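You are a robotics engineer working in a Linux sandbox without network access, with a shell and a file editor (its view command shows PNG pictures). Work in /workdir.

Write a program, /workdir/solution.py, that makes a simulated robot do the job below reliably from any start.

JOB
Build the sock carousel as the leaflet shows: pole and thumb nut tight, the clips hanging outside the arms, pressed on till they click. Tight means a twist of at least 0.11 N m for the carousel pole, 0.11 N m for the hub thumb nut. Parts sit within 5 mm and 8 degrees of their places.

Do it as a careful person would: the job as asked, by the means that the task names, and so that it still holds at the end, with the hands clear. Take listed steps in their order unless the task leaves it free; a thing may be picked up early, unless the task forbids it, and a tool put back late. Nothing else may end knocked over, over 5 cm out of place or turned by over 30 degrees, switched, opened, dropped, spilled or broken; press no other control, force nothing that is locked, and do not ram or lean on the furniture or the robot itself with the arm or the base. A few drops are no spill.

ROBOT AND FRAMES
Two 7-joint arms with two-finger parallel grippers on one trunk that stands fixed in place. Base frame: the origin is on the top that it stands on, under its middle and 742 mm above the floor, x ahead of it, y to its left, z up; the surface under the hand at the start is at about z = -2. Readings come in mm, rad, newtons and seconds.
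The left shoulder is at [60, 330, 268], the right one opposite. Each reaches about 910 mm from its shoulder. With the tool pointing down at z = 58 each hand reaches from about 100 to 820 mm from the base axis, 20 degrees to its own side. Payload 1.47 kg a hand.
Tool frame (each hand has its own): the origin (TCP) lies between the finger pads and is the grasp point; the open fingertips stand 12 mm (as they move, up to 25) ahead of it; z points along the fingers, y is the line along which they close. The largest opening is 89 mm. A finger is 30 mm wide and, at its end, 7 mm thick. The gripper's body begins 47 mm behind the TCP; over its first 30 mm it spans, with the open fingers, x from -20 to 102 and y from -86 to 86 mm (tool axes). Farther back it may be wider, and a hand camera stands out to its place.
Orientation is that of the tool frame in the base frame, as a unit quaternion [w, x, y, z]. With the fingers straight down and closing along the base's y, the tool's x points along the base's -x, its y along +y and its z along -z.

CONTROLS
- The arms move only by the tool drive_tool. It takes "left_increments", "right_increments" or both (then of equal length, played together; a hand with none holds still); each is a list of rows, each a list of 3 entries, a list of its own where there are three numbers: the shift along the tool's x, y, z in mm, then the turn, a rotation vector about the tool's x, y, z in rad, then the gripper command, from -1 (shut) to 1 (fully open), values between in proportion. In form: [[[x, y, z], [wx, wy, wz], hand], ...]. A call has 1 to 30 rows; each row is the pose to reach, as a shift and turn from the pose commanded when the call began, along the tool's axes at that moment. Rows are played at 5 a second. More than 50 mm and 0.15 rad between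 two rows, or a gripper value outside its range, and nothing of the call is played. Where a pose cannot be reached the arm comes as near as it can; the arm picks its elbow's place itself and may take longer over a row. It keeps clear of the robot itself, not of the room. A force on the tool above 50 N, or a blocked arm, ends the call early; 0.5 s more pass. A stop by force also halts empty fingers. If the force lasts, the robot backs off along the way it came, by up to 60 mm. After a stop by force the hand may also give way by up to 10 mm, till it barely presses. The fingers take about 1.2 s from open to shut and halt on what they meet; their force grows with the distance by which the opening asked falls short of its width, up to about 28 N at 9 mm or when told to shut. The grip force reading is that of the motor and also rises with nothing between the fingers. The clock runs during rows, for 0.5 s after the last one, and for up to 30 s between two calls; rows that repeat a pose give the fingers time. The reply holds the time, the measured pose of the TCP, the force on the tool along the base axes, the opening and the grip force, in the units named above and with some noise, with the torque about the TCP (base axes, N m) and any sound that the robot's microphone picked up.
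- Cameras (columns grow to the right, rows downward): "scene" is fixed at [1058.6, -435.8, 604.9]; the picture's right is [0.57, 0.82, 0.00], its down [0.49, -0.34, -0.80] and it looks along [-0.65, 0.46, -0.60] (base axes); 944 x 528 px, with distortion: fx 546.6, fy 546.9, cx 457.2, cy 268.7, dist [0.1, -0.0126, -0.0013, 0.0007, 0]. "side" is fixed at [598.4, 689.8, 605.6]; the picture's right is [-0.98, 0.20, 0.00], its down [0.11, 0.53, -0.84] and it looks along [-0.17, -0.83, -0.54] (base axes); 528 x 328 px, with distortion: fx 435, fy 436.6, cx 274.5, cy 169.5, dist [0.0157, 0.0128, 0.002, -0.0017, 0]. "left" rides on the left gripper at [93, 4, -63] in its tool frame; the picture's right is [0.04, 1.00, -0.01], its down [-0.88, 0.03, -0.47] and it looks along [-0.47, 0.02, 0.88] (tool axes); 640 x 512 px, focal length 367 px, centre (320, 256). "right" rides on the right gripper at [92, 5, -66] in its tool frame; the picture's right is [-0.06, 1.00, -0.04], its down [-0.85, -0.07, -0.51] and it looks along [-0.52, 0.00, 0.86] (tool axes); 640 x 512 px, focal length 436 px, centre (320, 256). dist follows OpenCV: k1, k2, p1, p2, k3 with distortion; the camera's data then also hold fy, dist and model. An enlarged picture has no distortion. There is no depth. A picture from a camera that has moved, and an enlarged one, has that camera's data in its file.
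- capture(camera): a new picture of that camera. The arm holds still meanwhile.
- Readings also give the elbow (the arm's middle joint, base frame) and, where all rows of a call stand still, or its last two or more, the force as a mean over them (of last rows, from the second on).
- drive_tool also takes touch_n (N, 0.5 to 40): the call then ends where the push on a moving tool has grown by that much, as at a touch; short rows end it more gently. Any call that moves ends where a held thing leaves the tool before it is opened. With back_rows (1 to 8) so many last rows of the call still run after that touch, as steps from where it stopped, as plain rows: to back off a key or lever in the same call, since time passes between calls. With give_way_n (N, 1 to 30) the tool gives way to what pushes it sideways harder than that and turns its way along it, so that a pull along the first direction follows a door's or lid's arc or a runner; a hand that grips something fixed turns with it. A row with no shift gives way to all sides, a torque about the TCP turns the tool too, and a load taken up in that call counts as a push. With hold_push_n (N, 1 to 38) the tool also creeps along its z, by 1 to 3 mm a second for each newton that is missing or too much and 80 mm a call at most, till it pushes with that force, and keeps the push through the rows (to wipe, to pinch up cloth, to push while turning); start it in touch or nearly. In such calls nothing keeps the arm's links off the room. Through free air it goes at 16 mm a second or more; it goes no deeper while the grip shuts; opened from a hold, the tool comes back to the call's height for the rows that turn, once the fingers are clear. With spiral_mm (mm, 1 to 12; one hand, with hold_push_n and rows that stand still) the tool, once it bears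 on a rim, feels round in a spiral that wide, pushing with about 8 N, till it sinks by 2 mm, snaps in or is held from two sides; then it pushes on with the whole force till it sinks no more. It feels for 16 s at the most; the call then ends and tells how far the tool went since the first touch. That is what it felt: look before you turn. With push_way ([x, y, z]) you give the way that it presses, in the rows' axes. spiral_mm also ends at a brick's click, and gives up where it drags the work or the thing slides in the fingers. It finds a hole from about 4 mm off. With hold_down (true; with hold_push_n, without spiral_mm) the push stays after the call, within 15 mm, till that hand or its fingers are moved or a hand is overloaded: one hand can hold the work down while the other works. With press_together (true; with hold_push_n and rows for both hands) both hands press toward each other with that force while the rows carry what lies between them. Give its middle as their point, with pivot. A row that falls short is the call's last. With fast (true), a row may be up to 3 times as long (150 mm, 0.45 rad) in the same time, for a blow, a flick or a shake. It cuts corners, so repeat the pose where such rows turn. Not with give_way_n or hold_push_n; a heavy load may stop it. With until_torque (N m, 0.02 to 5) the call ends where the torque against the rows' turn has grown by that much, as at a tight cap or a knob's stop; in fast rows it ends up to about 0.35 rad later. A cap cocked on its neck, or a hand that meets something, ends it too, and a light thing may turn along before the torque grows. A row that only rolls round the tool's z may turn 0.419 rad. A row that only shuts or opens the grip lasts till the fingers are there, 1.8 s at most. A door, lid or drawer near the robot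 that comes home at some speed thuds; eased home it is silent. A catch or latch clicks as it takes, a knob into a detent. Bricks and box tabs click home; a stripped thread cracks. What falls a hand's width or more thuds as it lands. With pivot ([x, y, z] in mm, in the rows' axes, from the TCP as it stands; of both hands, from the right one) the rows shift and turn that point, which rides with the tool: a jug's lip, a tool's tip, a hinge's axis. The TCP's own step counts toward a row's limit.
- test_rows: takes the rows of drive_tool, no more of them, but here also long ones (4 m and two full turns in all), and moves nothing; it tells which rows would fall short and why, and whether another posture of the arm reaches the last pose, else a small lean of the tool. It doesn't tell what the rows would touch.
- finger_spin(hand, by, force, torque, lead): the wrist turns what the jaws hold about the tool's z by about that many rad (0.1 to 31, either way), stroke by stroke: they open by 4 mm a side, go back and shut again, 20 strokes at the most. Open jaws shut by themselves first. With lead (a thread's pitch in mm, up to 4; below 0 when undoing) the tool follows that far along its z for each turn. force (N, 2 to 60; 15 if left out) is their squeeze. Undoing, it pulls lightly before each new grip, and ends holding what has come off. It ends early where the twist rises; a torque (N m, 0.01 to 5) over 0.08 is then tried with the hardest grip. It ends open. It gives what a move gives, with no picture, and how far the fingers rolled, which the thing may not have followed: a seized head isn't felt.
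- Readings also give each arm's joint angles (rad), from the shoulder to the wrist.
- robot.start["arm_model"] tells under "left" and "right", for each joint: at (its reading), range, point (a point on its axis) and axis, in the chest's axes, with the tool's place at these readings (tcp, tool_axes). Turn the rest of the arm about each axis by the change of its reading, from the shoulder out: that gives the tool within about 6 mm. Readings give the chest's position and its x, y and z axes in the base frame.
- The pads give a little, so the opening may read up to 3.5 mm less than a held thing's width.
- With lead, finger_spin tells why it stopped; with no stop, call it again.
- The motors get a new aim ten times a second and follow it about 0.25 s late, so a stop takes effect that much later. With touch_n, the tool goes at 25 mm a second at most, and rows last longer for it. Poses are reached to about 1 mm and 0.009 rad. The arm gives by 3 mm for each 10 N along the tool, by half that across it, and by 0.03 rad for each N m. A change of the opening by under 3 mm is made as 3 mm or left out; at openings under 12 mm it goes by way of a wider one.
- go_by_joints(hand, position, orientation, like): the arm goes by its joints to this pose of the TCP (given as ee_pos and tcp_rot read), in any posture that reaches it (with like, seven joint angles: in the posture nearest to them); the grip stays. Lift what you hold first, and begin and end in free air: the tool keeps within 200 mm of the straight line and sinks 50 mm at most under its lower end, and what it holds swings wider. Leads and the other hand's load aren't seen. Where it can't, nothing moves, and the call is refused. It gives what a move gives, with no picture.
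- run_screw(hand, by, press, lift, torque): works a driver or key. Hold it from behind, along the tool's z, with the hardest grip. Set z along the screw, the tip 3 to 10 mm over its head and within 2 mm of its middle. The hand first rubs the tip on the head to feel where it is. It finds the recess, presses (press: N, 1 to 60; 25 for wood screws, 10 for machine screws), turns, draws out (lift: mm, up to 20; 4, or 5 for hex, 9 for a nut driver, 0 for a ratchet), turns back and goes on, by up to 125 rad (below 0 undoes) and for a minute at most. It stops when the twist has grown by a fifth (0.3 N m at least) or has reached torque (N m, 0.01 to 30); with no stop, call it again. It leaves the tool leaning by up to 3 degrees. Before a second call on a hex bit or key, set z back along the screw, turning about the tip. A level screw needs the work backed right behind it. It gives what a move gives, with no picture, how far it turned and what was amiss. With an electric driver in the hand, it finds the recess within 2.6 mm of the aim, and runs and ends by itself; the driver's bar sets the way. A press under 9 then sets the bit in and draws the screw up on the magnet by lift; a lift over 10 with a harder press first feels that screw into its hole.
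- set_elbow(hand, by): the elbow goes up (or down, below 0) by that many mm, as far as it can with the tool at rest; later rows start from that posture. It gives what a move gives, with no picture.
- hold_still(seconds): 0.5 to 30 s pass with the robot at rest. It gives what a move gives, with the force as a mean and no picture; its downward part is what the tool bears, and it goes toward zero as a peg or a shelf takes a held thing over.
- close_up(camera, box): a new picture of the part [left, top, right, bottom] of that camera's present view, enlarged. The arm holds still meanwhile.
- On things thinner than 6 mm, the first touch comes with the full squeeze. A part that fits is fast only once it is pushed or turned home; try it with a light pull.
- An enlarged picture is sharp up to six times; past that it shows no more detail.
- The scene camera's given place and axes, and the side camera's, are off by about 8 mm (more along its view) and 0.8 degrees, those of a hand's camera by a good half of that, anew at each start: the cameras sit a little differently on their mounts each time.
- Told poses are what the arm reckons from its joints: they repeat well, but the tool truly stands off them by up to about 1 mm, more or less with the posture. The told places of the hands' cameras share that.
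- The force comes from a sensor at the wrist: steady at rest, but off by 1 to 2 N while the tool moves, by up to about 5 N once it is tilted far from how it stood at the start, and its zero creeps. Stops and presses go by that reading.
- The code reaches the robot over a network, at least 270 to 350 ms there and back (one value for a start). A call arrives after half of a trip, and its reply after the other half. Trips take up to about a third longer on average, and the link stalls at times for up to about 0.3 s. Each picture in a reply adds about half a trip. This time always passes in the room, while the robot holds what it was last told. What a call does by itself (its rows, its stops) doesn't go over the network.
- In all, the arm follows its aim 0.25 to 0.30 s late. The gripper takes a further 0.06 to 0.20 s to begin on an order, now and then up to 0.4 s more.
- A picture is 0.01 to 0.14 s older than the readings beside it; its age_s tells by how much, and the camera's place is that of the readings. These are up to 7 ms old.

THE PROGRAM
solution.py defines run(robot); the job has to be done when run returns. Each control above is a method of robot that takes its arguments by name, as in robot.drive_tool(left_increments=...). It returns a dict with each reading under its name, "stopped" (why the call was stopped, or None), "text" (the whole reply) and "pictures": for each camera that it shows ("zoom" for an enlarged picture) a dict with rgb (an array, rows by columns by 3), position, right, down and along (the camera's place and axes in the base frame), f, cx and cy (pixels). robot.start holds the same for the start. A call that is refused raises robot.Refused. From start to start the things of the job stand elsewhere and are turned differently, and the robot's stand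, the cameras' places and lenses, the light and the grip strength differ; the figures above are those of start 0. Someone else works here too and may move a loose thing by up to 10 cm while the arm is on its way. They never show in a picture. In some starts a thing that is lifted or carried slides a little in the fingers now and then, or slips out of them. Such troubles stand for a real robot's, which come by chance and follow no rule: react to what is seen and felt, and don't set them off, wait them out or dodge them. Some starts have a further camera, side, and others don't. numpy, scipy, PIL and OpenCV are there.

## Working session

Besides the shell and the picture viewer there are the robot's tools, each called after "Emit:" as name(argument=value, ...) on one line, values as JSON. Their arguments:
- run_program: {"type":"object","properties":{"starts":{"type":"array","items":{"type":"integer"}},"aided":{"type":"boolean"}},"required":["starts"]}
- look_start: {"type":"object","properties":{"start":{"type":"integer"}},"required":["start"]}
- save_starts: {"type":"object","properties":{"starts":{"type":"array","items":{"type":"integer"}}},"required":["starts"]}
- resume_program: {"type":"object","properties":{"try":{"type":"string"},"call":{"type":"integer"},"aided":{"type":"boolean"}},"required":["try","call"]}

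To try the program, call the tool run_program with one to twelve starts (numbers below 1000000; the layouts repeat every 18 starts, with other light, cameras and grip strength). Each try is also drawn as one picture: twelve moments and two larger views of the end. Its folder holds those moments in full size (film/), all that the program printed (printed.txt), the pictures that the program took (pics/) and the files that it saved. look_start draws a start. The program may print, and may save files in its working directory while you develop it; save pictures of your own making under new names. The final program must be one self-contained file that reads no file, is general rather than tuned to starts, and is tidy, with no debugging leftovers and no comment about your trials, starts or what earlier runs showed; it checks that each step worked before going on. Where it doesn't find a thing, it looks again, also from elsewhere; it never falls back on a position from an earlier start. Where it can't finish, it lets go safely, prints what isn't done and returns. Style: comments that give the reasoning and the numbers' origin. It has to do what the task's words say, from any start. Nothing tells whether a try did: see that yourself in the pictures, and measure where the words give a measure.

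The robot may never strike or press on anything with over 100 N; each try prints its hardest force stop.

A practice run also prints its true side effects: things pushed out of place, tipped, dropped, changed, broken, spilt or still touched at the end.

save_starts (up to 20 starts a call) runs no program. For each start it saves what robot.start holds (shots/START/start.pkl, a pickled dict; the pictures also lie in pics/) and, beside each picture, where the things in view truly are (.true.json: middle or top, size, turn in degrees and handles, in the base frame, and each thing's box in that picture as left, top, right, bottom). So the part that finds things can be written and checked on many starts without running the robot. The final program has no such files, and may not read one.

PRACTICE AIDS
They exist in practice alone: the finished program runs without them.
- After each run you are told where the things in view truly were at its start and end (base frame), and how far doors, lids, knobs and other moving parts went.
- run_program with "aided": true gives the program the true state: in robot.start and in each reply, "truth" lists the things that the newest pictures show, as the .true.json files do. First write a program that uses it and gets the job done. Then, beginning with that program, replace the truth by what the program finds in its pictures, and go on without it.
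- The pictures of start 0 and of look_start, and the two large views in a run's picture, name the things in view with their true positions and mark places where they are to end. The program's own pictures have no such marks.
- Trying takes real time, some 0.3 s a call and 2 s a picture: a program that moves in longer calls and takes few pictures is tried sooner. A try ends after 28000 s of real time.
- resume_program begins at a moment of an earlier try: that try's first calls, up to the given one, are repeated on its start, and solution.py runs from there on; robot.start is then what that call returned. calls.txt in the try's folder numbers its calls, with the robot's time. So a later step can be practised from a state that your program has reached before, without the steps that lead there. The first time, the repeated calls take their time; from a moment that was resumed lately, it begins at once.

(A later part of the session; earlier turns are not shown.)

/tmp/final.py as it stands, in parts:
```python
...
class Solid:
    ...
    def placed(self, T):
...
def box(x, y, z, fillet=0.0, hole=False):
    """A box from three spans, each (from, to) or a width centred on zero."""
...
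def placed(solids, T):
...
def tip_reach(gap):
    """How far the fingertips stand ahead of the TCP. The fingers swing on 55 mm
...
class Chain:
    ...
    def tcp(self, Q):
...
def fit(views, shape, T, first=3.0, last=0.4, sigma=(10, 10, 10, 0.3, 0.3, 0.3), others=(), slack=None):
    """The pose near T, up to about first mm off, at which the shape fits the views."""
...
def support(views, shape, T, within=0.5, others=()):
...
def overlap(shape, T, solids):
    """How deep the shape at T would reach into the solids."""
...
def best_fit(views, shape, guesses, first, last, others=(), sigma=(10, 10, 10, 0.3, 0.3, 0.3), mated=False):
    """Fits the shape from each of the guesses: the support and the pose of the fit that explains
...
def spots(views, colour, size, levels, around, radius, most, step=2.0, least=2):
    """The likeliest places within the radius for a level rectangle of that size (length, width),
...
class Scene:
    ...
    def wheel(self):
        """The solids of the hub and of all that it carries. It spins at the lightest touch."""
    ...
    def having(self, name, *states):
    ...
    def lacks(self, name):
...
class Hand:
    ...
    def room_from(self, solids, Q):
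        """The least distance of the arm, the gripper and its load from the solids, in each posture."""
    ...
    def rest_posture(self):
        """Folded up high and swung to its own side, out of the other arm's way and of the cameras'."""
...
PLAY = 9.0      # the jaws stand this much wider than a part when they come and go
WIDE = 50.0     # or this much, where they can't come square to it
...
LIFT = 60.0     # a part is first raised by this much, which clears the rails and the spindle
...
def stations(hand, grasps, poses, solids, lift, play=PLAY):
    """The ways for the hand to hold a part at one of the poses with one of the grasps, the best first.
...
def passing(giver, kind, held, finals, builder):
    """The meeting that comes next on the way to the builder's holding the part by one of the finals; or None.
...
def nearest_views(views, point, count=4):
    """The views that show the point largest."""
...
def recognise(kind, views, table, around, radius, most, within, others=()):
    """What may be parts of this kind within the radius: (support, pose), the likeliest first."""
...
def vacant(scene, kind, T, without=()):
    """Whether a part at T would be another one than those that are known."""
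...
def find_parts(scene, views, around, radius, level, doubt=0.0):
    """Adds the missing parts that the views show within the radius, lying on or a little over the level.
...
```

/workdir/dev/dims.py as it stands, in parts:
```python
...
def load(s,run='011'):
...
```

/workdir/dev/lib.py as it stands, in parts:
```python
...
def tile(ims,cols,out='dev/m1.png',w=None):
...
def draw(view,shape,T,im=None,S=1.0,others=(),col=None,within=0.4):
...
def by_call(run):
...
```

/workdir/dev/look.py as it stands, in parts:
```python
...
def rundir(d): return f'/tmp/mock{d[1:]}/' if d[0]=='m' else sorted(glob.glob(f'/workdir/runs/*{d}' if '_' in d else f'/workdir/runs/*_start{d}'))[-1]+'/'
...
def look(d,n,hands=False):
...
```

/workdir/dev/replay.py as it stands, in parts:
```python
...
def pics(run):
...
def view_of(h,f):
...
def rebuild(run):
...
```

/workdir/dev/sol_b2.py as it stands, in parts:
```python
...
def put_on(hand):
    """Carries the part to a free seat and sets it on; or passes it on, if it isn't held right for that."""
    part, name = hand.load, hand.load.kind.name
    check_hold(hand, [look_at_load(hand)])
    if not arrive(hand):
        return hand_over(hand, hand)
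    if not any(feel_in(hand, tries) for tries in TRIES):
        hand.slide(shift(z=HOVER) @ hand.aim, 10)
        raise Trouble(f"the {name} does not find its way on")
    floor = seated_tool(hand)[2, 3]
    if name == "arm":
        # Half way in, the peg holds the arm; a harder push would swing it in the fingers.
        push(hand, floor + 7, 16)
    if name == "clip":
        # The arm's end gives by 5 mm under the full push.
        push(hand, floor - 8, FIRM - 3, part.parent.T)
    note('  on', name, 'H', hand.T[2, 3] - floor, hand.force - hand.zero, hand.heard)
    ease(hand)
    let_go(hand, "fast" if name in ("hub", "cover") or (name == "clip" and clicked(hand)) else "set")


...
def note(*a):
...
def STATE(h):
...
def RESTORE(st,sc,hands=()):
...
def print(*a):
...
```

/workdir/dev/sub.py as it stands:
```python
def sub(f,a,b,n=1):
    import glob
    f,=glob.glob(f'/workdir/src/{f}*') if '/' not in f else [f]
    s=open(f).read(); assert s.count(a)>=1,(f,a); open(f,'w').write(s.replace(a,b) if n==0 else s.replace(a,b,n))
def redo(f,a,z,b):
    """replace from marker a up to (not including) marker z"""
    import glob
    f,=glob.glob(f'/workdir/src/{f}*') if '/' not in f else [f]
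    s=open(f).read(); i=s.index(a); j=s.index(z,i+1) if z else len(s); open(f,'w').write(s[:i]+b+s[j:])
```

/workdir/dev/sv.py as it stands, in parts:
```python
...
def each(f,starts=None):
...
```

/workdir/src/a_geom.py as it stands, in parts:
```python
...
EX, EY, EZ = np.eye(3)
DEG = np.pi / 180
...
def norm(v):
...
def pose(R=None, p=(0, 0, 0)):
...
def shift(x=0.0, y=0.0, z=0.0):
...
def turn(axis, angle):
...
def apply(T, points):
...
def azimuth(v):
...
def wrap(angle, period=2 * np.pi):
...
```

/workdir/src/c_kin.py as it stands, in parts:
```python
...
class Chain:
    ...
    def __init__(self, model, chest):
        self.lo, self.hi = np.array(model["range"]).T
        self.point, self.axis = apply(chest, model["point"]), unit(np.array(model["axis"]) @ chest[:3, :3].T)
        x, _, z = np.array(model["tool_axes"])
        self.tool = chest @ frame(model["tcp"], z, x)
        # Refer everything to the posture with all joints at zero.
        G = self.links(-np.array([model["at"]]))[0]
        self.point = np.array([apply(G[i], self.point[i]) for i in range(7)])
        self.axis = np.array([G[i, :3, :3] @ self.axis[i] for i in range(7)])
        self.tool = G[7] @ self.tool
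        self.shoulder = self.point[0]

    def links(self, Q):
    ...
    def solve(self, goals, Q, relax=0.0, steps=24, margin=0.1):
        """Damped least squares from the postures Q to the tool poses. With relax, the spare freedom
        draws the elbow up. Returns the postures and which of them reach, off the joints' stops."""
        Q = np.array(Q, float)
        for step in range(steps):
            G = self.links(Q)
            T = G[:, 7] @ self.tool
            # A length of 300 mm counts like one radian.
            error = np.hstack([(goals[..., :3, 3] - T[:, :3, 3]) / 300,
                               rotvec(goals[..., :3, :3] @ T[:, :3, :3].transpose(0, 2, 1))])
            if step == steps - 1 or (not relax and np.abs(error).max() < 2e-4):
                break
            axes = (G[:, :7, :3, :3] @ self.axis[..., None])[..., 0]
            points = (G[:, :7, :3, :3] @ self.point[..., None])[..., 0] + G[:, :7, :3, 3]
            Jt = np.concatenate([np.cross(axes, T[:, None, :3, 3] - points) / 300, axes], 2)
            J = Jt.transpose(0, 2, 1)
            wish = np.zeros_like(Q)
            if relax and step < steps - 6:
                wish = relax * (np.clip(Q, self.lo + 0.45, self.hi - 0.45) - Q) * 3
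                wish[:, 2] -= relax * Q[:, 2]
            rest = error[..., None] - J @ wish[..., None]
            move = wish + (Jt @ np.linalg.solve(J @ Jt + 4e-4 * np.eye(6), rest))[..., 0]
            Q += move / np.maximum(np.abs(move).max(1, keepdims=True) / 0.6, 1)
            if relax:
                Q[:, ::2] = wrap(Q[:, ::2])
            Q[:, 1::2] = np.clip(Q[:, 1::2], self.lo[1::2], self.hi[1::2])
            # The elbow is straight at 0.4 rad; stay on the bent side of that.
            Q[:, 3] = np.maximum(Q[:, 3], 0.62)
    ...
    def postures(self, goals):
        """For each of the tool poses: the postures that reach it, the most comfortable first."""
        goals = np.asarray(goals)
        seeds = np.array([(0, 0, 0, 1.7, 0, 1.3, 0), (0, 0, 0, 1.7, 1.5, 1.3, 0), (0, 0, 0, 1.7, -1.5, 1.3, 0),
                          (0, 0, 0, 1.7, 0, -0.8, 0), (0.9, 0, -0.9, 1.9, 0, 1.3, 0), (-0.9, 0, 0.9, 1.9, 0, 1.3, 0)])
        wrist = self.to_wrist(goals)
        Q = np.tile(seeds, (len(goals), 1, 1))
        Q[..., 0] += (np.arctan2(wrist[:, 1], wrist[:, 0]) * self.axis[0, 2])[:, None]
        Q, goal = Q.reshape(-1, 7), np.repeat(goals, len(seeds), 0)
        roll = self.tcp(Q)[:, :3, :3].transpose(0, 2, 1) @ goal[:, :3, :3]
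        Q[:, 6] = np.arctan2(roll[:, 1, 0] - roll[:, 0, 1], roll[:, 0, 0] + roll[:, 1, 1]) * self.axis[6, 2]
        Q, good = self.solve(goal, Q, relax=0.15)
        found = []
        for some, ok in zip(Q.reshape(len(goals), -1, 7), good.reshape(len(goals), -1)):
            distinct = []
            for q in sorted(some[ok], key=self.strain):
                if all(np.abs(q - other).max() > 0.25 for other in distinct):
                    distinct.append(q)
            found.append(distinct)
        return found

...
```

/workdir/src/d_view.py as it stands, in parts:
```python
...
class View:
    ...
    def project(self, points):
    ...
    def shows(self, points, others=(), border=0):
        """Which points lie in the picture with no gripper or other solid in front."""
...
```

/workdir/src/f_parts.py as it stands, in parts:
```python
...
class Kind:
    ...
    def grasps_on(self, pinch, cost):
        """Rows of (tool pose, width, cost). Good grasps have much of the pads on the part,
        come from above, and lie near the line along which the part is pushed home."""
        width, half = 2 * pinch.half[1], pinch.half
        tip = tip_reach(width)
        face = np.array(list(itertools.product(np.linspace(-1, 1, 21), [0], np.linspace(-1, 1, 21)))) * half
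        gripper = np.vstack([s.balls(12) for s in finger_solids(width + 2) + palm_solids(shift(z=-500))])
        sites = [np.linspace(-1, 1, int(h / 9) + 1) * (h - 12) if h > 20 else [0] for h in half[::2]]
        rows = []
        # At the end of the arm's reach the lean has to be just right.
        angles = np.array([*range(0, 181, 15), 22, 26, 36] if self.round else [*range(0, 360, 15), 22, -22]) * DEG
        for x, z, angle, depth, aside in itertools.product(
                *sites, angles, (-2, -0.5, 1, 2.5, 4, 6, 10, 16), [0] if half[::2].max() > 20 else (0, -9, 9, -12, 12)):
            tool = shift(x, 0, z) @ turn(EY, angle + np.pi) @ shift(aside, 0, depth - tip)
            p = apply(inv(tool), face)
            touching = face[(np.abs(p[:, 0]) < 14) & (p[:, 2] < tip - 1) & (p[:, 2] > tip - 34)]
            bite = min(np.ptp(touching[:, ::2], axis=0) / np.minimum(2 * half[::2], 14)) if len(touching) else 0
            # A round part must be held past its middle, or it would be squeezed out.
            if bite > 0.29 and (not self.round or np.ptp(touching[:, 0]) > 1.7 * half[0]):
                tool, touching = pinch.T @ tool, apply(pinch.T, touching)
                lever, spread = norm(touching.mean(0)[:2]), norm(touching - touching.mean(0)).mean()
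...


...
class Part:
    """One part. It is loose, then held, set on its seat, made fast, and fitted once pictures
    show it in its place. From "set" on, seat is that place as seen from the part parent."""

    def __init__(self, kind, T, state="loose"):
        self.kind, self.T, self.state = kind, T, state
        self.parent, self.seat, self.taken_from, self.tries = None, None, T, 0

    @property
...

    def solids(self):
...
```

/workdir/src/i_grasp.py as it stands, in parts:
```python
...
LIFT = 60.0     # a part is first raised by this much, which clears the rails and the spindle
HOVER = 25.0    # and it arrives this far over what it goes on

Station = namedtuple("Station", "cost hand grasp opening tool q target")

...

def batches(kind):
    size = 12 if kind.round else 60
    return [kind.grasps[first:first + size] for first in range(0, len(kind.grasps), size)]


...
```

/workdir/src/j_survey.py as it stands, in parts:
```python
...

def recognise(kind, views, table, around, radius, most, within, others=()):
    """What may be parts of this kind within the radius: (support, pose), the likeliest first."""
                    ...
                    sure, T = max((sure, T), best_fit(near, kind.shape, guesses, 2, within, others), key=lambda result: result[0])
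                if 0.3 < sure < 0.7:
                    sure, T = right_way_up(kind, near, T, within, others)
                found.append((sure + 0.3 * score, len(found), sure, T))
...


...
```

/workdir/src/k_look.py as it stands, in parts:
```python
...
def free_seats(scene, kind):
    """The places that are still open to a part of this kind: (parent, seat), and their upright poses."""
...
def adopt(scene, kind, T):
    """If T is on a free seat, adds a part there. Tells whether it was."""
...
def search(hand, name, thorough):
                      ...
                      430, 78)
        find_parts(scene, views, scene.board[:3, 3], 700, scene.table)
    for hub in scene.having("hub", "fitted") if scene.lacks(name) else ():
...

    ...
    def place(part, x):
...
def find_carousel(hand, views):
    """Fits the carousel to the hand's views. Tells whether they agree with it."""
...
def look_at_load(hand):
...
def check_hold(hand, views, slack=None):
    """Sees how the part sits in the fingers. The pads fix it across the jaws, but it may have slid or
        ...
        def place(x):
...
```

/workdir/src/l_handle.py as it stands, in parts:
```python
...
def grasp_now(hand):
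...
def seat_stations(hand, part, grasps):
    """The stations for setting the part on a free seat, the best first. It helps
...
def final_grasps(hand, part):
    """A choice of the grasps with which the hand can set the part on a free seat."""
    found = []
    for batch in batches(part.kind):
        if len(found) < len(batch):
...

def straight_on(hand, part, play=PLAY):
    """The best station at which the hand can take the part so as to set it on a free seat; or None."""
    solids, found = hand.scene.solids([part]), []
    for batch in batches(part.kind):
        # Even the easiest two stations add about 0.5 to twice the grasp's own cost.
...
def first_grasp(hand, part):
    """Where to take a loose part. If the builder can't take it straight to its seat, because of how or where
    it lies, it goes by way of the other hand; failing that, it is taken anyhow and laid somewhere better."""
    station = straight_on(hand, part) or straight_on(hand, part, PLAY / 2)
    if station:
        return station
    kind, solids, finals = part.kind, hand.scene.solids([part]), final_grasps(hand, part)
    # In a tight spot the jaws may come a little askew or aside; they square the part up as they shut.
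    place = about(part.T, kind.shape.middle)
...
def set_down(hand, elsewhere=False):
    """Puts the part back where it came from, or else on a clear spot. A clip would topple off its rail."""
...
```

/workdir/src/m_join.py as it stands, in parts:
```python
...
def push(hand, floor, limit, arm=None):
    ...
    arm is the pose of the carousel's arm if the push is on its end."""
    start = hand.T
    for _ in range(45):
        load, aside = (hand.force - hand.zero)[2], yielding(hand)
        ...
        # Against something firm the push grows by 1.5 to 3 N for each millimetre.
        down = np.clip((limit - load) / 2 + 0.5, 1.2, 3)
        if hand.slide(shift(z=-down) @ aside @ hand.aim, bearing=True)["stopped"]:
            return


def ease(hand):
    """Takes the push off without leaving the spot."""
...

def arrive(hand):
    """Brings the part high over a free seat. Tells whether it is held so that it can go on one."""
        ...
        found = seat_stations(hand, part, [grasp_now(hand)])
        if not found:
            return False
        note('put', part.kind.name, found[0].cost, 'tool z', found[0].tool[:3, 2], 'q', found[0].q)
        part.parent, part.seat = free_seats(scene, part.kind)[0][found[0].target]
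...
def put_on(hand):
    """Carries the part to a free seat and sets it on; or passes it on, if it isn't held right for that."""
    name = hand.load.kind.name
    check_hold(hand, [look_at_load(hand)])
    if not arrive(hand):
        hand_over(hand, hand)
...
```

```bash
cd /workdir && cat > /tmp/a175.py <<'EOF'
from replay import *
run='041_start175'; h=rebuild(run); sc=h.scene; k=sc.kinds['arm']; pt=np.array([193,-238,17.])
P=pics(run); A=[view_of(h,f) for _,f in P[:22]]; h.gap=0; B=[view_of(h,f) for _,f in P[-48:] if 'zoom' not in f]
ims=[]
for V in (A,B):
    size,hs,poses=k.lies[0]
    S=spots(V,pale,size,sc.table+hs,pt,70,4); note([(s,T[:3,3],azimuth(T[:3,0])/DEG) for s,T in S])
    note('rec',[(s,apply(T,k.shape.middle)) for s,T in recognise(k,V,sc.table,pt,70,4,.5,sc.solids())])
    near=nearest_views(V,pt,6)
    G=[shift(*pt+(0,0,z))@turn(EZ,(177+a)*DEG)@turn(EY,sl*DEG)@turn(EX,r*np.pi/2)@shift(-45.5,0,-5) for z in(0,5) for a in (0,180) for sl in(-22,22) for r in range(4)]
    s,T=best_fit(near,k.shape,G,4,.5,sc.solids()); note('true',s,T[:3],apply(T,k.shape.middle),overlap(k.shape,T,sc.solids()))
    for v in near[:3]:
        x,y=v.project(pt).astype(int); im=np.pad(draw(v,k.shape,T,S=2,others=sc.solids()),((250,250),(250,250),(0,0))); ims.append(im[2*y+50:2*y+450,2*x+50:2*x+450])
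    sc.parts=[p for p in sc.parts if p.kind is not k]
tile(ims,3)
EOF
./py /tmp/a175.py
```

```text
((0.66 [197.0 -238.0 22.5] 173.9) (0.44 [151.0 -268.0 5.2] 119.9) (0.34 [145.0 -210.0 13.9] 66.0) (0.33 [127.0 -214.0 5.2] 90.0))
rec ((0.45 [195.3 -238.4 16.7]) (0.17 [151.7 -267.8 14.4]) (0.14 [131.0 -214.5 11.0]) (0.12 [148.1 -212.7 8.4]))
true 0.69 [-0.9 -0.0 -0.4 234.8 0.1 -1.0 -0.0 -240.4 -0.4 -0.1 0.9 31.6] [193.5 -238.0 16.6] 0
((0.55 [199.0 -238.0 22.5] 179.9) (0.35 [151.0 -264.0 5.2] 102.0) (0.35 [143.0 -212.0 5.2] 66.0) (0.33 [127.0 -210.0 5.2] 90.0))
rec ((0.46 [199.8 -238.7 17.6]) (0.22 [154.8 -265.9 0.8]) (0.14 [143.9 -212.7 0.4]) (0.09 [124.5 -210.4 8.1]))
true 0.72 [-0.9 -0.0 -0.3 234.9 0.0 -1.0 0.0 -240.6 -0.3 -0.0 0.9 30.0] [193.4 -238.6 15.8] 0
```

View /workdir/dev/m1.png

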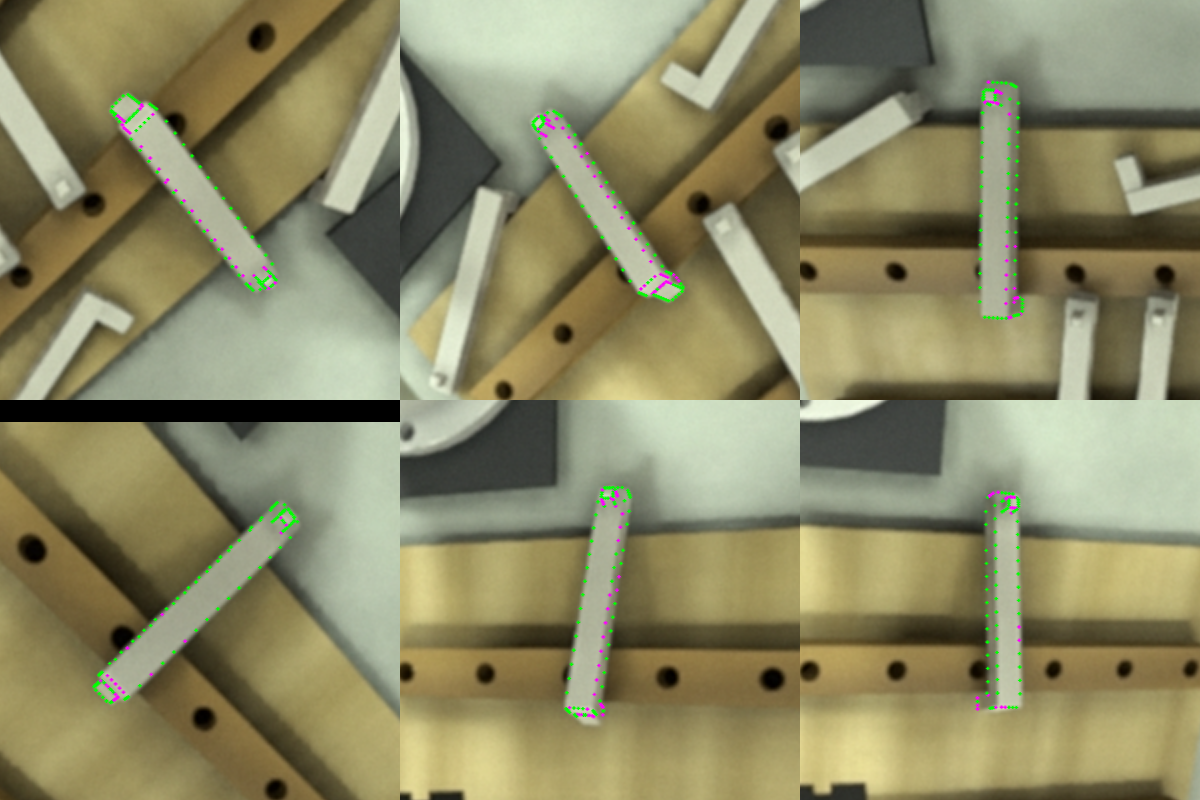

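```bash
cd /workdir && cat > /tmp/ed.py <<'EOF'
import sys; sys.path.insert(0,'/workdir/dev')
from sub import *
# short lever
sub('f_parts','int(h / 9) + 1)','int(h / (9 if self.round else 5)) + 1)')
sub('f_parts','''    show it in its place. From "set" on, seat is that place as seen from the part parent."""''',
'''    show it in its place. From "set" on, seat is that place as seen from the part parent.
    lever is how far from its peg it may be held to be put on."""''')
sub('f_parts','self.parent, self.seat, self.taken_from, self.tries = None, None, T, 0','self.parent, self.seat, self.taken_from, self.tries, self.lever = None, None, T, 0, np.inf')
sub('i_grasp','''HOVER = 25.0    # and it arrives this far over what it goes on
''','''HOVER = 25.0    # and it arrives this far over what it goes on
LEVER = 39.0    # an arm swings between the pads at 0.45 N m, and its peg needs some 12 N to go half way in
''')
sub('i_grasp','''def batches(kind):
    size = 12 if kind.round else 60
    return [kind.grasps[first:first + size] for first in range(0, len(kind.grasps), size)]
''','''def lever(grasp):
    """How far the pads are from the line along which the part is pushed home."""
    return norm(apply(grasp.T, (tip_reach(grasp.width) - 6) * EZ)[:2])


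def batches(kind, longest=np.inf):
    size, grasps = 12 if kind.round else 60, [grasp for grasp in kind.grasps if lever(grasp) < longest]
    return [grasps[first:first + size] for first in range(0, len(grasps), size)]
''')
sub('l_handle','''    found = []
    for batch in batches(part.kind):''','''    found = []
    for batch in batches(part.kind, part.lever):''')
sub('l_handle','''    solids, found = hand.scene.solids([part]), []
    for batch in batches(part.kind):''','''    solids, found = hand.scene.solids([part]), []
    for batch in batches(part.kind, part.lever):''')
sub('l_handle','''    station = straight_on(hand, part) or straight_on(hand, part, PLAY / 2)
    if station:
        return station
    kind, solids, finals = part.kind, hand.scene.solids([part]), final_grasps(hand, part)
''','''    kind, solids = part.kind, hand.scene.solids([part])
    # A hold far from the peg is the last resort.
    for longest in (LEVER, np.inf) if kind.name == "arm" and part.tries < 5 else (np.inf,):
        part.lever = longest
        station = straight_on(hand, part) or straight_on(hand, part, PLAY / 2)
        if station:
            return station
        finals = final_grasps(hand, part)
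        if finals:
            break
''')
sub('m_join','''        if not found:
            return False
        note('put\'''','''        if not found or lever(found[0].grasp) > part.lever + 3:
            return False
        note('put\'''')
# steep parts, the leaflet's drawings, doubtful finds
sub('j_survey','''                if 0.3 < sure < 0.7:
''','''                if score > 0.4 and 0.3 < sure < kind.proof + 0.1 and len(near) > 1:
                    # A fit that is half right may be that of a part with one end up on a rail.
                    steep = [spot @ turn(EY, slope * DEG) @ each for slope in (-22, 22) for each in poses]
                    sure, T = max((sure, T), best_fit(near, kind.shape, steep, 4, within, others), key=lambda result: result[0])
                if 0.3 < sure < 0.7:
''')
EOF
./py /tmp/ed.py; sed -i 's/None, None, T, 0, np.inf/None, None, T, 0, LEVER/' src/f_parts.py; grep -n -A22 "^def find_parts" src/j_survey.py; grep -n -A22 "^def check_seat" src/k_look.py; grep -B3 "^seize arm" runs/040_start169/log.txt | cut -c1-170 | head -8; cat /tmp/r176.txt | tail -3; cat /tmp/r173.txt | tail -2
```

```text
233:def find_parts(scene, views, around, radius, level, doubt=0.0):
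234-    """Adds the missing parts that the views show within the radius, lying on or a little over the level.
235-    The kinds come in such an order that a place is taken before a likeness could claim it.
236-    doubt raises the bar, for views that may well not show the part at all."""
237-    def admit(kind, found, bar):
238-        for sure, T in found:
239-            if (scene.lacks(kind.name) and sure > bar and vacant(scene, kind, T)
240-                    and overlap(kind.shape, T, scene.solids()) < 3 and not adopt(scene, kind, T)):
241-                scene.parts.append(Part(kind, T))
242-                note('found', kind.name, sure, scene.parts[-1].middle, T[2, 2])
243-
244-    for kind in scene.kinds.values():
245-        if scene.lacks(kind.name):
246-            admit(kind, recognise(kind, views, level, around, radius, 2 * kind.count + 3, 0.5, scene.solids()), kind.proof + doubt)
247-    for kind in scene.kinds.values():
248-        if scene.lacks(kind.name):
249-            admit(kind, recognise_leaning(scene, kind, views, level, around, radius), kind.proof + 0.15)
250-
251-
252-def tour(hand, stops=((-300, -40), (-300, 130), (330, 30), (150, 40), (-60, 40)), distance=350, elevation=68):
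253-    """Three pictures of each of the stops, given as places on the board; by default they cover it and its margins."""
254-    points = apply(hand.scene.board, [(x, y, 10) for x, y in stops])
255-    return [view for point in points if point[0] > 60 for view in hand.look_round(point, distance, 3, elevation)]
253:def check_seat(scene, views, part):
254-    """Sees whether a part is down in its place, still stands high on it, or isn't there."""
255-    kind, seat = part.kind, part.parent.T @ part.seat
256-    sure, T = fit_on_seat(kind, views, seat, scene.solids([part]), [part.T])
257-    height, aside, angle = misfit(kind, seat, T)
258-    note('  seat', kind.name, part.state, sure, 'H', height, 'aside', aside, 'angle', angle / DEG, LOOK(views, kind, T))
259-    if sure < 0.8 * kind.proof or not on_seat(kind, seat, T):
260-        scene.strike_off(part)
261-        raise Trouble(f"the {kind.name} is not on its seat")
262-    part.T = T
263-    if part.state == "fast":
264-        # Within the 5 mm and 8 degrees that the job allows. The shiny pole's height is the least sure.
265-        if height > (4.5 if kind.name == "pole" else 2.5) or aside > 5 or angle > 7 * DEG:
266-            part.state = "loose" if kind.name in ("hub", "cover") else "set"
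267-            raise Trouble(f"the {kind.name} is not right down")
268-        part.state, part.T = "fitted", frame(seat[:3, 3], EZ, T[:3, 0]) if kind.round else seat
269-        if kind.round:
270-            refit_carousel(scene, views, (5, 5, 1, 0.03, 0.03, 0.2), 2)
271-
272-
273-def look_at_load(hand):
274-    shape = hand.load.kind.shape
275-    return hand.snap(apply(hand.T @ hand.hold, shape.middle), shape.size / 2 + 18)
  watcher [-0.2 -0.0 -0.5] 0.89 #17 c239
== done hub t 509 real 1247
inspect arm 3 0.70 moved 0.70 0.03 [557.0 -612.8 10.1] up 0.05 #18 c245
seize arm right cost 2.44 grasp [36.7 22.4 4.8] [-0.0 -1.0 0.0] [-1.0 0.0 0.0] w 9.63 tool z [0.0 -0.1 -1.0]
--
  watcher [-0.1 0.1 -0.2] 0.79 #23 c306
== done arm t 612 real 1442
inspect arm 3 0.88 moved 1.17 0.01 [627.0 -533.6 7.4] up 1.00 #24 c312
clip [ 690.51 -376.3    30.42]
clip [ 793.33 -404.97   28.12]
clip [ 664.22 -373.26   30.14]
clip [ 662.7  -419.16   37.85]
clip [ 613.55 -428.99   36.39]
```

```bash
cd /workdir && grep -n -A8 "gone missing may have" src/k_look.py; cat > /tmp/ed.py <<'EOF'
import sys; sys.path.insert(0,'/workdir/dev')
from sub import *
redo('j_survey','''    doubt raises the bar, for views''','''                scene.parts.append(Part(kind, T))''','''    doubt raises the bar, for views that may well not show the part at all. Below zero
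    it lets a poor match through, once, so that a close look may decide on it."""
    # The leaflet shows drawings of the parts.
    solids = scene.solids() + [box(423, (0, 303), (-40, 0)).placed(scene.leaflet @ turn(EX, 60 * DEG))]

    def admit(kind, found, bar):
        for sure, T in found:
            refuted = sure < kind.proof and any(norm(part.middle - apply(T, kind.shape.middle)) < 20 for part in scene.lost)
            if (scene.lacks(kind.name) and sure > bar and not refuted and vacant(scene, kind, T)
                    and overlap(kind.shape, T, solids) < 3 and not adopt(scene, kind, T)):
''')
sub('j_survey','''    solids = scene.solids() + [box(423, (0, 303), (-40, 0)).placed(scene.leaflet @ turn(EX, 60 * DEG))]''','''    in_leaflet = box(423, (0, 303), (-40, 0)).placed(scene.leaflet @ turn(EX, 60 * DEG))''')
sub('j_survey','overlap(kind.shape, T, solids) < 3 and not adopt','overlap(kind.shape, T, [*scene.solids(), in_leaflet]) < 3 and not adopt')
sub('k_look','''        find_parts(scene, views, scene.board[:3, 3], 700, scene.table)''','''        find_parts(scene, views, scene.board[:3, 3], 700, scene.table, -0.1 * thorough)''')
# elbow
sub('c_kin','''        self.shoulder = self.point[0]
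''','''        self.shoulder, self.swing = self.point[0], 0.0
''')
sub('c_kin','''        draws the elbow up. Returns the postures and which of them reach, off the joints' stops."""''','''        draws the elbow up, or by swing to a side. Returns the postures and which of them reach, off the joints' stops."""''')
sub('c_kin','wish[:, 2] -= relax * Q[:, 2]','wish[:, 2] += relax * (self.swing - Q[:, 2])')
sub('c_kin','''        Q, goal = Q.reshape(-1, 7), np.repeat''','''        Q[..., 2] += self.swing
        Q, goal = Q.reshape(-1, 7), np.repeat''')
EOF
./py /tmp/ed.py; cat > dev/t_lever.py <<'EOF'
from look import *
from sv import each
import re
num=r'-?\d+\.?\d*'; C=[]
for f in sorted(glob.glob('/workdir/runs/0[34][08]_start*/log.txt')):
    if '/030' in f: continue
    n=None
    for l in open(f):
        if l.startswith('inspect arm'): n=int(l.split('#')[1].split()[0])
        if l.startswith('seize arm'):
            v=[float(x) for x in re.findall(num,l)]; L=v[1]+19*v[4]
        if l.startswith('  set arm') and L>40: C.append((f.split('/')[-2],n,round(L)))
def f(c):
    V,p,T,sc,R,L=look(c[0],c[1],True); p.T=T; t=time.time()
    if pickle.load(open(rundir(c[0])+f'look{c[1]}.pkl','rb'))[3]['main']=='left': R,L=L,R
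    note(len(sc.having('arm','fitted')),p.state)
    if p.state=='held':
        fin=final_grasps(R,p); pair=passing(L,p.kind,grasp_now(L),fin,R); note('finals',len(fin),'giver',lever(grasp_now(L)),pair and lever(pair[1].grasp))
    else:
        st=first_grasp(R,p); ok=st.hand is R and lever(st.grasp)<p.lever and bool(seat_stations(R,p,[st.grasp]))
        note(st.hand.name,'L%d'%lever(st.grasp),'w%d'%st.grasp.width,'limit',p.lever,'cost',st.cost,'straight' if ok else 'pass' if passing(st.hand,p.kind,st.grasp,final_grasps(R,p),R) else 'ANYHOW')
    note('%.0fs'%(time.time()-t))
print(len(C)); each(f,C[int(sys.argv[1])::2])
EOF
timeout 400 ./py dev/t_lever.py 0
```

```text
222:    # A part that has gone missing may have stayed on a seat.
223-    for kind in (scene.kinds[name] for name in JOINTS if scene.lacks(name)):
224-        for seat in free_seats(scene, kind)[1][::len(kind.twins(np.eye(4)))]:
225-            sure, T = fit_on_seat(kind, views, seat, scene.solids())
226-            if sure > kind.proof + 0.1 and scene.lacks(kind.name):
227-                adopt(scene, kind, T)
228-    # Keep the fixed cameras true to the top of the carousel as it grows.
229-    for watcher in scene.watchers if not wide and all(part.state == "fitted" for part in built) else ():
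230-        view = watcher.snap(top, 80, hand)
31
('038_start139', 49, 41) 4 loose | left L14 w7 limit 39.0 cost 5.34 pass | 6s
('038_start141', 20, 69) 0 loose | left L69 w9 limit 39.0 cost 2.86 pass | 5s
('038_start143', 21, 54) 0 loose | left L5 w7 limit 39.0 cost 5.11 pass | 4s
('038_start145', 69, 78) 5 loose | right L19 w11 limit 39.0 cost 2.90 straight | 0s
('038_start148', 24, 50) 1 loose | right L35 w9 limit 39.0 cost 2.95 straight | 1s
('038_start152', 66, 46) 4 loose | right L21 w11 limit 39.0 cost 2.02 straight | 1s
('038_start154', 45, 44) 4 loose | right L36 w11 limit 39.0 cost 2.67 straight | 1s
('040_start156', 48, 46) 4 loose | right L38 w11 limit 39.0 cost 1.92 straight | 1s
('040_start157', 45, 42) 4 loose | left L14 w7 limit 39.0 cost 4.81 pass | 5s
('040_start159', 17, 69) 0 loose | left L69 w9 limit 39.0 cost 2.86 pass | 5s
('040_start159', 42, 45) 4 loose | right L38 w11 limit 39.0 cost 1.69 straight | 1s
('040_start164', 57, 53) 5 loose | left L64 w9 limit 39.0 cost 3.23 pass | 2s
('040_start165', 64, 54) 5 loose | left L54 w9 limit 39.0 cost 2.58 pass | 4s
('040_start169', 24, 63) 1 loose | right L62 w11 limit 39.0 cost 2.07 pass | 9s
('040_start169', 48, 46) 5 loose | right L37 w11 limit 39.0 cost 2.08 straight | 0s
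('040_start172', 53, 44) 4 loose | right L36 w11 limit 39.0 cost 2.64 straight | 1s
```

```bash
cd /workdir && cat > /tmp/st.py <<'EOF'
import re,glob,collections
num=r'-?\d+\.?\d*'; S=collections.defaultdict(list)
for f in sorted(glob.glob('/workdir/runs/0[34][0678]_start*/log.txt')):
    if '/030' in f: continue
    seq=[]
    for l in open(f):
        if l.startswith('seize arm'): seq.append(l.split()[2][0]+('p' if float(re.findall(num,l)[10])<8.5 else ''))
        elif l.startswith('set down arm'): seq.append('D')
        elif l.startswith('Setback') and seq: seq.append('['+l[13:32].strip()+']')
        elif l.startswith('== done'):
            if seq: S[' '.join(seq)].append(f.split('start')[1][:3])
            seq=[]
    if seq: S[' '.join(seq)[:150]+' FAIL'].append(f.split('start')[1][:3])
for k,v in sorted(S.items(),key=lambda x:-len(x[1])): print(len(v),k[:170],v[:2] if len(v)<3 else '')
EOF
./py /tmp/st.py; cat > /tmp/ed.py <<'EOF'
import sys; sys.path.insert(0,'/workdir/dev')
from sub import *
sub('k_look','''                adopt(scene, kind, T)
    # Keep the fixed''','''                adopt(scene, kind, T)
            elif kind.name == "arm":
                find_hanging(scene, views, seat)
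    # Keep the fixed''')
sub('k_look','''def check_seat(''','''def find_hanging(scene, views, seat):
    """An arm that tips out of its socket may stay hooked on the hub's edge by its peg. This adds it as a loose part."""
    kind = scene.kinds["arm"]
    guesses = [seat @ turn(EZ, aside * DEG) @ shift(x, 0, z) @ turn(EY, droop * DEG)
               for aside in (-8, 0, 8) for x, z, droop in ((7, 10, 35), (10, 9, 55), (12, 7, 75), (12, 4, 90))]
    sure, T = best_fit(views, kind.shape, guesses, 4, 0.5, scene.solids())
    if sure > kind.proof + 0.1 and scene.lacks("arm") and vacant(scene, kind, T):
        scene.parts.append(Part(kind, T))


def check_seat(''')
EOF
./py /tmp/ed.py; cat >> dev/replay.py <<'EOF'
def built(h,yaw,arms,top=False,clips=0):
    sc=h.scene; sc.parts=sc.having('base')
    def add(n,k=0):
        kind=sc.kinds[n]; par,seat=free_seats(sc,kind)[0][k]; p=Part(kind,par.T@seat,'fitted'); p.parent,p.seat=par,seat; sc.parts.append(p); return p
    add('pole'); hub=add('hub'); hub.T=pose(turn(EZ,yaw*DEG)[:3,:3],hub.T[:3,3])
    for a in arms: add('arm',int(np.argmin([abs(wrap(azimuth(T[:3,0])-a*DEG)) for T in free_seats(sc,sc.kinds['arm'])[1]])))
    if top: add('cover'); add('nut')
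    for _ in range(clips): add('clip')
EOF
cat > /tmp/b.py <<'EOF'
from replay import *
from sv import each
import lib
def f(s):
    run=f'041_start{s}'; h=rebuild(run); sc=h.scene; t=time.time()
    if s==175:
        V=[view_of(h,f) for _,f in pics(run)[:22]]; sc.parts=[p for p in sc.parts if p.kind.name!='arm']; find_parts(sc,V,sc.board[:3,3],500,sc.table)
    if s==176:
        built(h,-112,(-113,-172,70,-54)); P=by_call(run); h.gap=0; V=[view_of(h,P[n]) for n in (601,603,605)]
        note(find_carousel(h,V))
        for seat in free_seats(sc,sc.kinds['arm'])[1]: find_hanging(sc,V,seat)
        for p in sc.having('arm','loose'):
            note(p.middle,p.T[:3,0],support(V,p.kind.shape,p.T,.5,sc.solids([p]))); h.q=h.rest_posture(); h.T=h.chain.tcp(h.q)[0]
            st=first_grasp(h,p); note(st.hand.name,lever(st.grasp),st.cost,st.tool[:3,2],bool(passing(st.hand,p.kind,st.grasp,final_grasps(h,p),h)))
    if s==173:
        built(h,-99,range(21,360,60),True,5); P=by_call(run); h.gap=0; pt=np.array([896,-290,2.]); k=sc.kinds['clip']
        V=[v for v in (view_of(h,P[n]) for n in sorted(P)[-8:]) if v.shows(pt)[0]][-3:]; sure,T=recognise(k,V,sc.table,pt,50,2,.5)[0]
        p=Part(k,T); sc.parts.append(p); h.q=h.rest_posture(); h.T=h.chain.tcp(h.q)[0]; pickle.dump(STATE(h),open('/tmp/rb_041_start173.end','wb')); note(sure,T[:3])
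        for sw in (0,-.9,.9,-1.5,1.5):
            h.chain.swing=sw
            try: st=first_grasp(h,p); note(sw,st.cost,st.q,st.tool[:3,2],st.opening-st.grasp.width)
            except Trouble: note(sw,'none')
    note('%.0fs'%(time.time()-t))
each(f,[173,175,176])
EOF
timeout 400 ./py /tmp/b.py
```

```text
235 r 
7 rp l r 
4 r l r 
3 r [arm slipped out of] r 
2 r l r [e is no free way fo] r ['131', '137']
2 r [arm is not on its s] r ['135', '135']
1 l r l [e is no free way fo] l r ['111']
1 lp [fingers did not get] lp [fingers did not get] rp l r ['112']
1 l [arm is not where it] [arm is not where it] D [e is no way to take] [e is no way to take] l [fingers did not get] lp D [arm slipped out of] r ['113']
1 l [fingers did not get] r lp [fingers did not get] lp [fingers did not get] lp [fingers did not get] D l r ['113']
1 rp l r [e is no free way fo] r ['120']
1 l [fingers did not get] l r l r ['128']
1 l [arm is not where it] r ['131']
1 rp [fingers did not get] rp [fingers did not get] r l r ['138']
1 r lp [fingers did not get] lp [fingers did not get] D r lp [fingers did not get] lp [fingers did not get] D r l r ['139']
1 r [fingers missed the] [arm is not on its s] r [arm has been moved.] r [arm slipped out of] [carousel is not as] [carousel is not as] [carousel is not FAIL ['141']
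1 r [arm can no longer g] ['142']
1 r [arm has been moved.] r [fingers did not get] r l r ['145']
1 l [fingers did not get] l [fingers did not get] r [fingers did not get] l r ['146']
1 rp [fingers did not get] rp [arm slipped out of] rp l r ['147']
1 lp r [e is no free way fo] r ['148']
1 r [arm is not on its s] r [carousel has been m] [base is not to be s] D [carousel is not as] [carousel is not as] [carousel is not as] [carousel is no FAIL ['154']
1 rp [fingers did not get] rp l r [e is no free way fo] D [arm is not where it] l r ['156']
1 r [fingers missed the] ['162']
1 r [arm has been moved.] [arm is not where it] r ['165']
1 r l [fingers did not get] l [fingers did not get] D r ['165']
1 l r ['167']
173 0.76 [-0.5 -0.0 0.9 913.6 0.9 0.0 0.5 -288.5 -0.0 1.0 0.0 5.2] | 0 none | -0.90 none | 0.90 none | -1.50 none | 1.50 none | 35s
175 found arm 0.72 [277.6 -178.8 23.8] 1.00 | found arm 0.70 [278.4 -215.2 24.4] 1.00 | found arm 0.73 [176.9 -312.5 8.4] 1.00 | found arm 0.64 [271.8 -141.2 23.1] 1.00 | found arm 0.64 [178.5 -139.9 11.4] -0.05 | 30s
176   turn 0.00 94.5 |   refit [0.6 -0.1 -0.0] [-0.2 -0.5 0.2] (0.58 0.70 0.62) | True | [480.7 -282.9 170.2] [-0.0 0.0 -1.0] 0.87 | right 25.5 2.77 [0.6 -0.7 0.2] True | 6s
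```

```bash
cd /workdir && cat > /tmp/ed.py <<'EOF'
import sys; sys.path.insert(0,'/workdir/dev')
from sub import *
sub('l_handle','''def straight_on(hand, part, play=PLAY):''','''def straight_on(hand, part, play=PLAY, longest=LEVER):''')
sub('l_handle','''    solids, found = hand.scene.solids([part]), []
    for batch in batches(part.kind, part.lever):''','''    solids, found = hand.scene.solids([part]), []
    for batch in batches(part.kind, longest):''')
redo('l_handle','''    kind, solids = part.kind, hand.scene.solids([part])
    # A hold far''','''    # In a tight spot''','''    kind, solids, part.lever = part.kind, hand.scene.solids([part]), LEVER
    station = straight_on(hand, part) or straight_on(hand, part, PLAY / 2)
    if not station and kind.name == "arm":
        # A hold far from its peg will do to fetch an arm out, but only as the last resort to put it on.
        station = straight_on(hand, part, PLAY, np.inf) or straight_on(hand, part, PLAY / 2, np.inf)
        if part.tries > 4 or not final_grasps(hand, part):
            part.lever = np.inf
    if station:
        return station
    finals = final_grasps(hand, part)
''')
sub('m_join','''    name = hand.load.kind.name
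    check_hold(hand, [look_at_load(hand)])
''','''    part, name = hand.load, hand.load.kind.name
    check_hold(hand, [look_at_load(hand)])
    if part.tries < 2 and held_far_out(hand) and seat_stations(hand, part, [grasp_now(hand)]):
        # It is the right way up, so it only has to lie where the fingers get nearer to its peg.
        set_down(hand, elsewhere=True)
        return
''')
sub('m_join','if not found or lever(found[0].grasp) > part.lever + 3:','if not found or held_far_out(hand):')
sub('m_join','''def arrive(hand):''','''def held_far_out(hand):
    return lever(grasp_now(hand)) > hand.load.lever + 3


def arrive(hand):''')
EOF
./py /tmp/ed.py; cat > /tmp/b.py <<'EOF'
from replay import *
from sv import each
import lib
def f(s):
    run=f'041_start{s}'; h=rebuild(run); sc=h.scene; t=time.time()
    if s==175:
        V=[view_of(h,f) for _,f in pics(run)[:22]]; sc.parts=[p for p in sc.parts if p.kind.name!='arm']; k=sc.kinds['arm']; pt=np.array([193,-238,17.]); size,hs,poses=k.lies[0]
        S=spots(V,pale,size,sc.table+hs,sc.board[:3,3],500,15); note([(s,int(norm(T[:3,3]-pt))) for s,T in S])
        s,spot=min(S,key=lambda x:norm(x[1][:3,3]-pt)); near=nearest_views(V,spot[:3,3],6); note(spot[:3,3],azimuth(spot[:3,0])/DEG)
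        for sl in (-22,22):
          for first in (4,7):
            r=[(support(near,k.shape,T,.5,sc.solids()),T) for T in [fit(near,k.shape,spot@turn(EY,sl*DEG)@e,first,.5,others=sc.solids()) for e in poses[:6]]]; note('\n',sl,first,[(a,apply(T,k.shape.middle)-pt,T[2,0]) for a,T in r if a>.4])
    if s==173:
        RESTORE(pickle.load(open('/tmp/rb_041_start173.end','rb')),sc,[h,h.other]); p=sc.having('clip','loose')[0]; k=p.kind
        yawed=[shift(*p.middle)@turn(EZ,a)@shift(*-p.middle)@p.T for a in (-.6,-.3,0,.3,.6)]
        for sw in (0,-1.2,1.2):
            h.chain.swing=sw
            for poses,play in (([p.T],PLAY),(yawed,WIDE)):
                S=[x for b in batches(k) for x in stations(h,b,poses,sc.solids([p]+sc.built()),LIFT,play)]
                r=[h.room_from(sc.wheel(),x.q)[0] for x in S]
                note('\n',sw,play,len(S),*([max(r),S[np.argmax(r)].q,S[np.argmax(r)].tool[:3,2]] if S else []))
    note('%.0fs'%(time.time()-t))
each(f,[173,175])
EOF
timeout 400 ./py /tmp/b.py
```

```text
173 
 0 9.00 93 -16.1 [-0.3 1.2 0.5 1.1 1.3 0.2 -2.1] [0.7 0.4 -0.5] | 
 0 50.0 294 1.80 [0.2 1.3 -0.2 0.7 0.1 0.6 0.1] [0.5 -0.0 -0.9] | 
 -1.20 9.00 78 -6.30 [0.3 1.3 -0.7 0.9 1.7 0.7 -1.5] [0.6 0.4 -0.7] | 
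 -1.20 50.0 249 16.8 [0.6 1.6 -1.0 0.9 2.2 0.2 -1.1] [0.9 -0.1 -0.5] | 
 1.20 9.00 69 -21.0 [-0.4 1.4 0.8 1.1 0.8 0.1 -1.8] [0.7 0.4 -0.5] | 
 1.20 50.0 238 -20.9 [0.1 1.2 -0.1 1.1 -0.6 0.1 0.7] [0.7 -0.1 -0.7] | 8s
175 ((0.86 89) (0.85 126) (0.82 104) (0.76 77) (0.73 99) (0.72 491) (0.71 557) (0.66 6) (0.61 605) (0.54 515) (0.53 189) (0.53 567) (0.51 155) (0.50 128) (0.49 695)) | [196.9 -237.5 22.5] 173.9 | 
 -22 4 () | 
 -22 7 () | 
 22 4 ((0.48 [5.8 -0.1 1.3] -0.36) (0.51 [7.7 -0.1 2.4] 0.36)) | 
 22 7 ((0.42 [3.4 -0.8 -1.0] -0.20) (0.48 [5.2 0.0 1.4] -0.36) (0.64 [0.7 0.1 -0.6] -0.38) (0.58 [1.2 0.3 -0.1] 0.35) (0.51 [7.8 0.1 2.9] 0.36)) | 6s
```

```bash
cd /workdir && cp dev/src_bak9/c_kin.py src/c_kin.py && cat > /tmp/ed.py <<'EOF'
import sys; sys.path.insert(0,'/workdir/dev')
from sub import *
redo('j_survey','''                    # A fit that is half right may be''','''                if 0.3 < sure < 0.7:''','''                    sure, T = max((sure, T), fit_steep(kind, near, spot, poses, within, others), key=lambda result: result[0])
''')
sub('j_survey','''def recognise(kind,''','''def fit_steep(kind, views, spot, poses, within, others):
    """The support and the pose of a part with one end up on a rail. A level spot tells its place along its length poorly."""
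    guesses = [spot @ turn(EY, slope * DEG) @ T for slope in (-22, 22) for T in poses]
    _, T = best_fit(views, kind.shape, guesses, 7, within, others)
    guesses = [shift(*x * spot[:3, 0]) @ T @ flip for x in (-5, 0, 5) for flip in kind.flips]
    return best_fit(views, kind.shape, guesses, 3, within, others)


def recognise(kind,''')
sub('m_join','''    start = hand.T
    for _ in range(45):''','''    start = before = hand.T
    for _ in range(45):''')
sub('m_join','''        down = np.clip((limit - load) / 2 + 0.5, 1.2, 3)
''','''        down = np.clip((limit - load) / 2 + 0.5, 1.2, 3)
        # A peg that is sliding in would meet its socket's bottom with a knock at that pace.
        if arm is None and load > 5 and (before - hand.T)[2, 3] > 0.8:
            down = min(down, 1.6)
        before = hand.T
''')
EOF
./py /tmp/ed.py; cat > dev/t_steep.py <<'EOF'
from replay import *
from sv import each
import re
def f(c):
    s,mode=c; run=f'041_start{s}'; h=rebuild(run); sc=h.scene; t=time.time(); P=pics(run)
    if mode=='survey':
        V=[view_of(h,f) for _,f in P[:22]]; sc.parts=[p for p in sc.parts if p.kind.name in('base','hub')]; find_parts(sc,V,sc.board[:3,3],500,sc.table)
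    else:
        keep=[p for p in sc.parts if p.kind.name in ('cover','nut','clip')]
        built(h,*((55,(117,176,-127,56,-67)) if s==175 else (-112,(-113,-172,70,-54,8)))); sc.parts+=keep; h.gap=0
        V=[view_of(h,f) for _,f in P[-48:] if 'zoom' not in f]; find_parts(sc,V,sc.board[:3,3],700,sc.table,-.1)
    note('%.0fs'%(time.time()-t))
each(f,[(175,'survey'),(176,'search'),(175,'search'),(173,'survey')])
EOF
timeout 400 ./py dev/t_steep.py; grep found /tmp/r173.txt | tr '\n' '|'
```

```text
(175, 'survey') found cover 0.88 [374.5 -156.4 10.5] 1.00 | found nut 0.88 [905.7 -358.0 2.0] 0.98 | found pole 0.56 [732.0 -144.8 21.0] -0.01 | found arm 0.72 [277.6 -178.8 23.8] 1.00 | found arm 0.70 [278.4 -215.2 24.4] 1.00 | found arm 0.73 [176.9 -312.5 8.4] 1.00 | found arm 0.64 [271.8 -141.2 23.1] 1.00 | found arm 0.69 [193.5 -238.0 16.8] 0.93 | found arm 0.64 [178.5 -139.9 11.4] -0.05 | found clip 0.72 [786.5 -311.9 33.9] 0.99 | found clip 0.68 [685.2 -305.6 38.0] 0.98 | found clip 0.66 [839.3 -297.3 35.1] 0.99 | found clip 0.66 [727.4 -304.3 40.3] 0.97 | found clip 0.57 [646.3 -307.8 34.9] 0.99 | found clip 0.52 [753.9 -307.8 35.6] 1.00 | 52s
(176, 'search') 44s
(175, 'search') found arm 0.74 [193.3 -238.4 16.0] 0.94 | 31s
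(173, 'survey') found cover 0.91 [386.5 -260.1 13.2] 1.00 | found nut 0.86 [782.4 -224.1 7.3] 0.90 | found pole 0.46 [731.2 -269.4 25.6] -0.01 | found arm 0.80 [262.6 -258.5 25.7] 1.00 | found arm 0.79 [258.3 -315.2 25.5] 1.00 | found arm 0.78 [272.5 -220.4 25.7] 1.00 | found arm 0.75 [251.6 -421.4 25.0] 1.00 | found arm 0.77 [166.2 -356.8 15.8] 0.99 | found arm 0.69 [242.9 -177.1 4.8] 0.99 | found clip 0.69 [737.2 -424.7 38.5] 1.00 | found clip 0.69 [699.1 -421.7 38.1] 1.00 | found clip 0.69 [762.5 -439.7 37.2] 1.00 | found clip 0.67 [811.0 -429.7 38.4] 1.00 | found clip 0.65 [662.7 -419.2 37.8] 1.00 | found clip 0.53 [613.5 -428.9 36.4] 0.99 | 49s
found cover 0.91 [386.5 -260.1 13.2] 1.00|found nut 0.86 [782.4 -224.1 7.3] 0.90|found pole 0.46 [731.2 -269.4 25.6] -0.01|found arm 0.80 [262.6 -258.5 25.7] 1.00|found arm 0.79 [258.3 -315.2 25.5] 1.00|found arm 0.78 [272.5 -220.4 25.7] 1.00|found arm 0.75 [251.6 -421.4 25.0] 1.00|found arm 0.77 [166.2 -356.8 15.8] 0.99|found arm 0.69 [242.9 -177.1 4.8] 0.99|found clip 0.69 [737.2 -424.7 38.5] 1.00|found clip 0.69 [699.1 -421.7 38.1] 1.00|found clip 0.69 [762.5 -439.7 37.2] 1.00|found clip 0.67 [811.0 -429.7 38.4] 1.00|found clip 0.65 [662.7 -419.2 37.8] 1.00|found clip 0.53 [613.5 -429.0 36.4] 0.99|
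```

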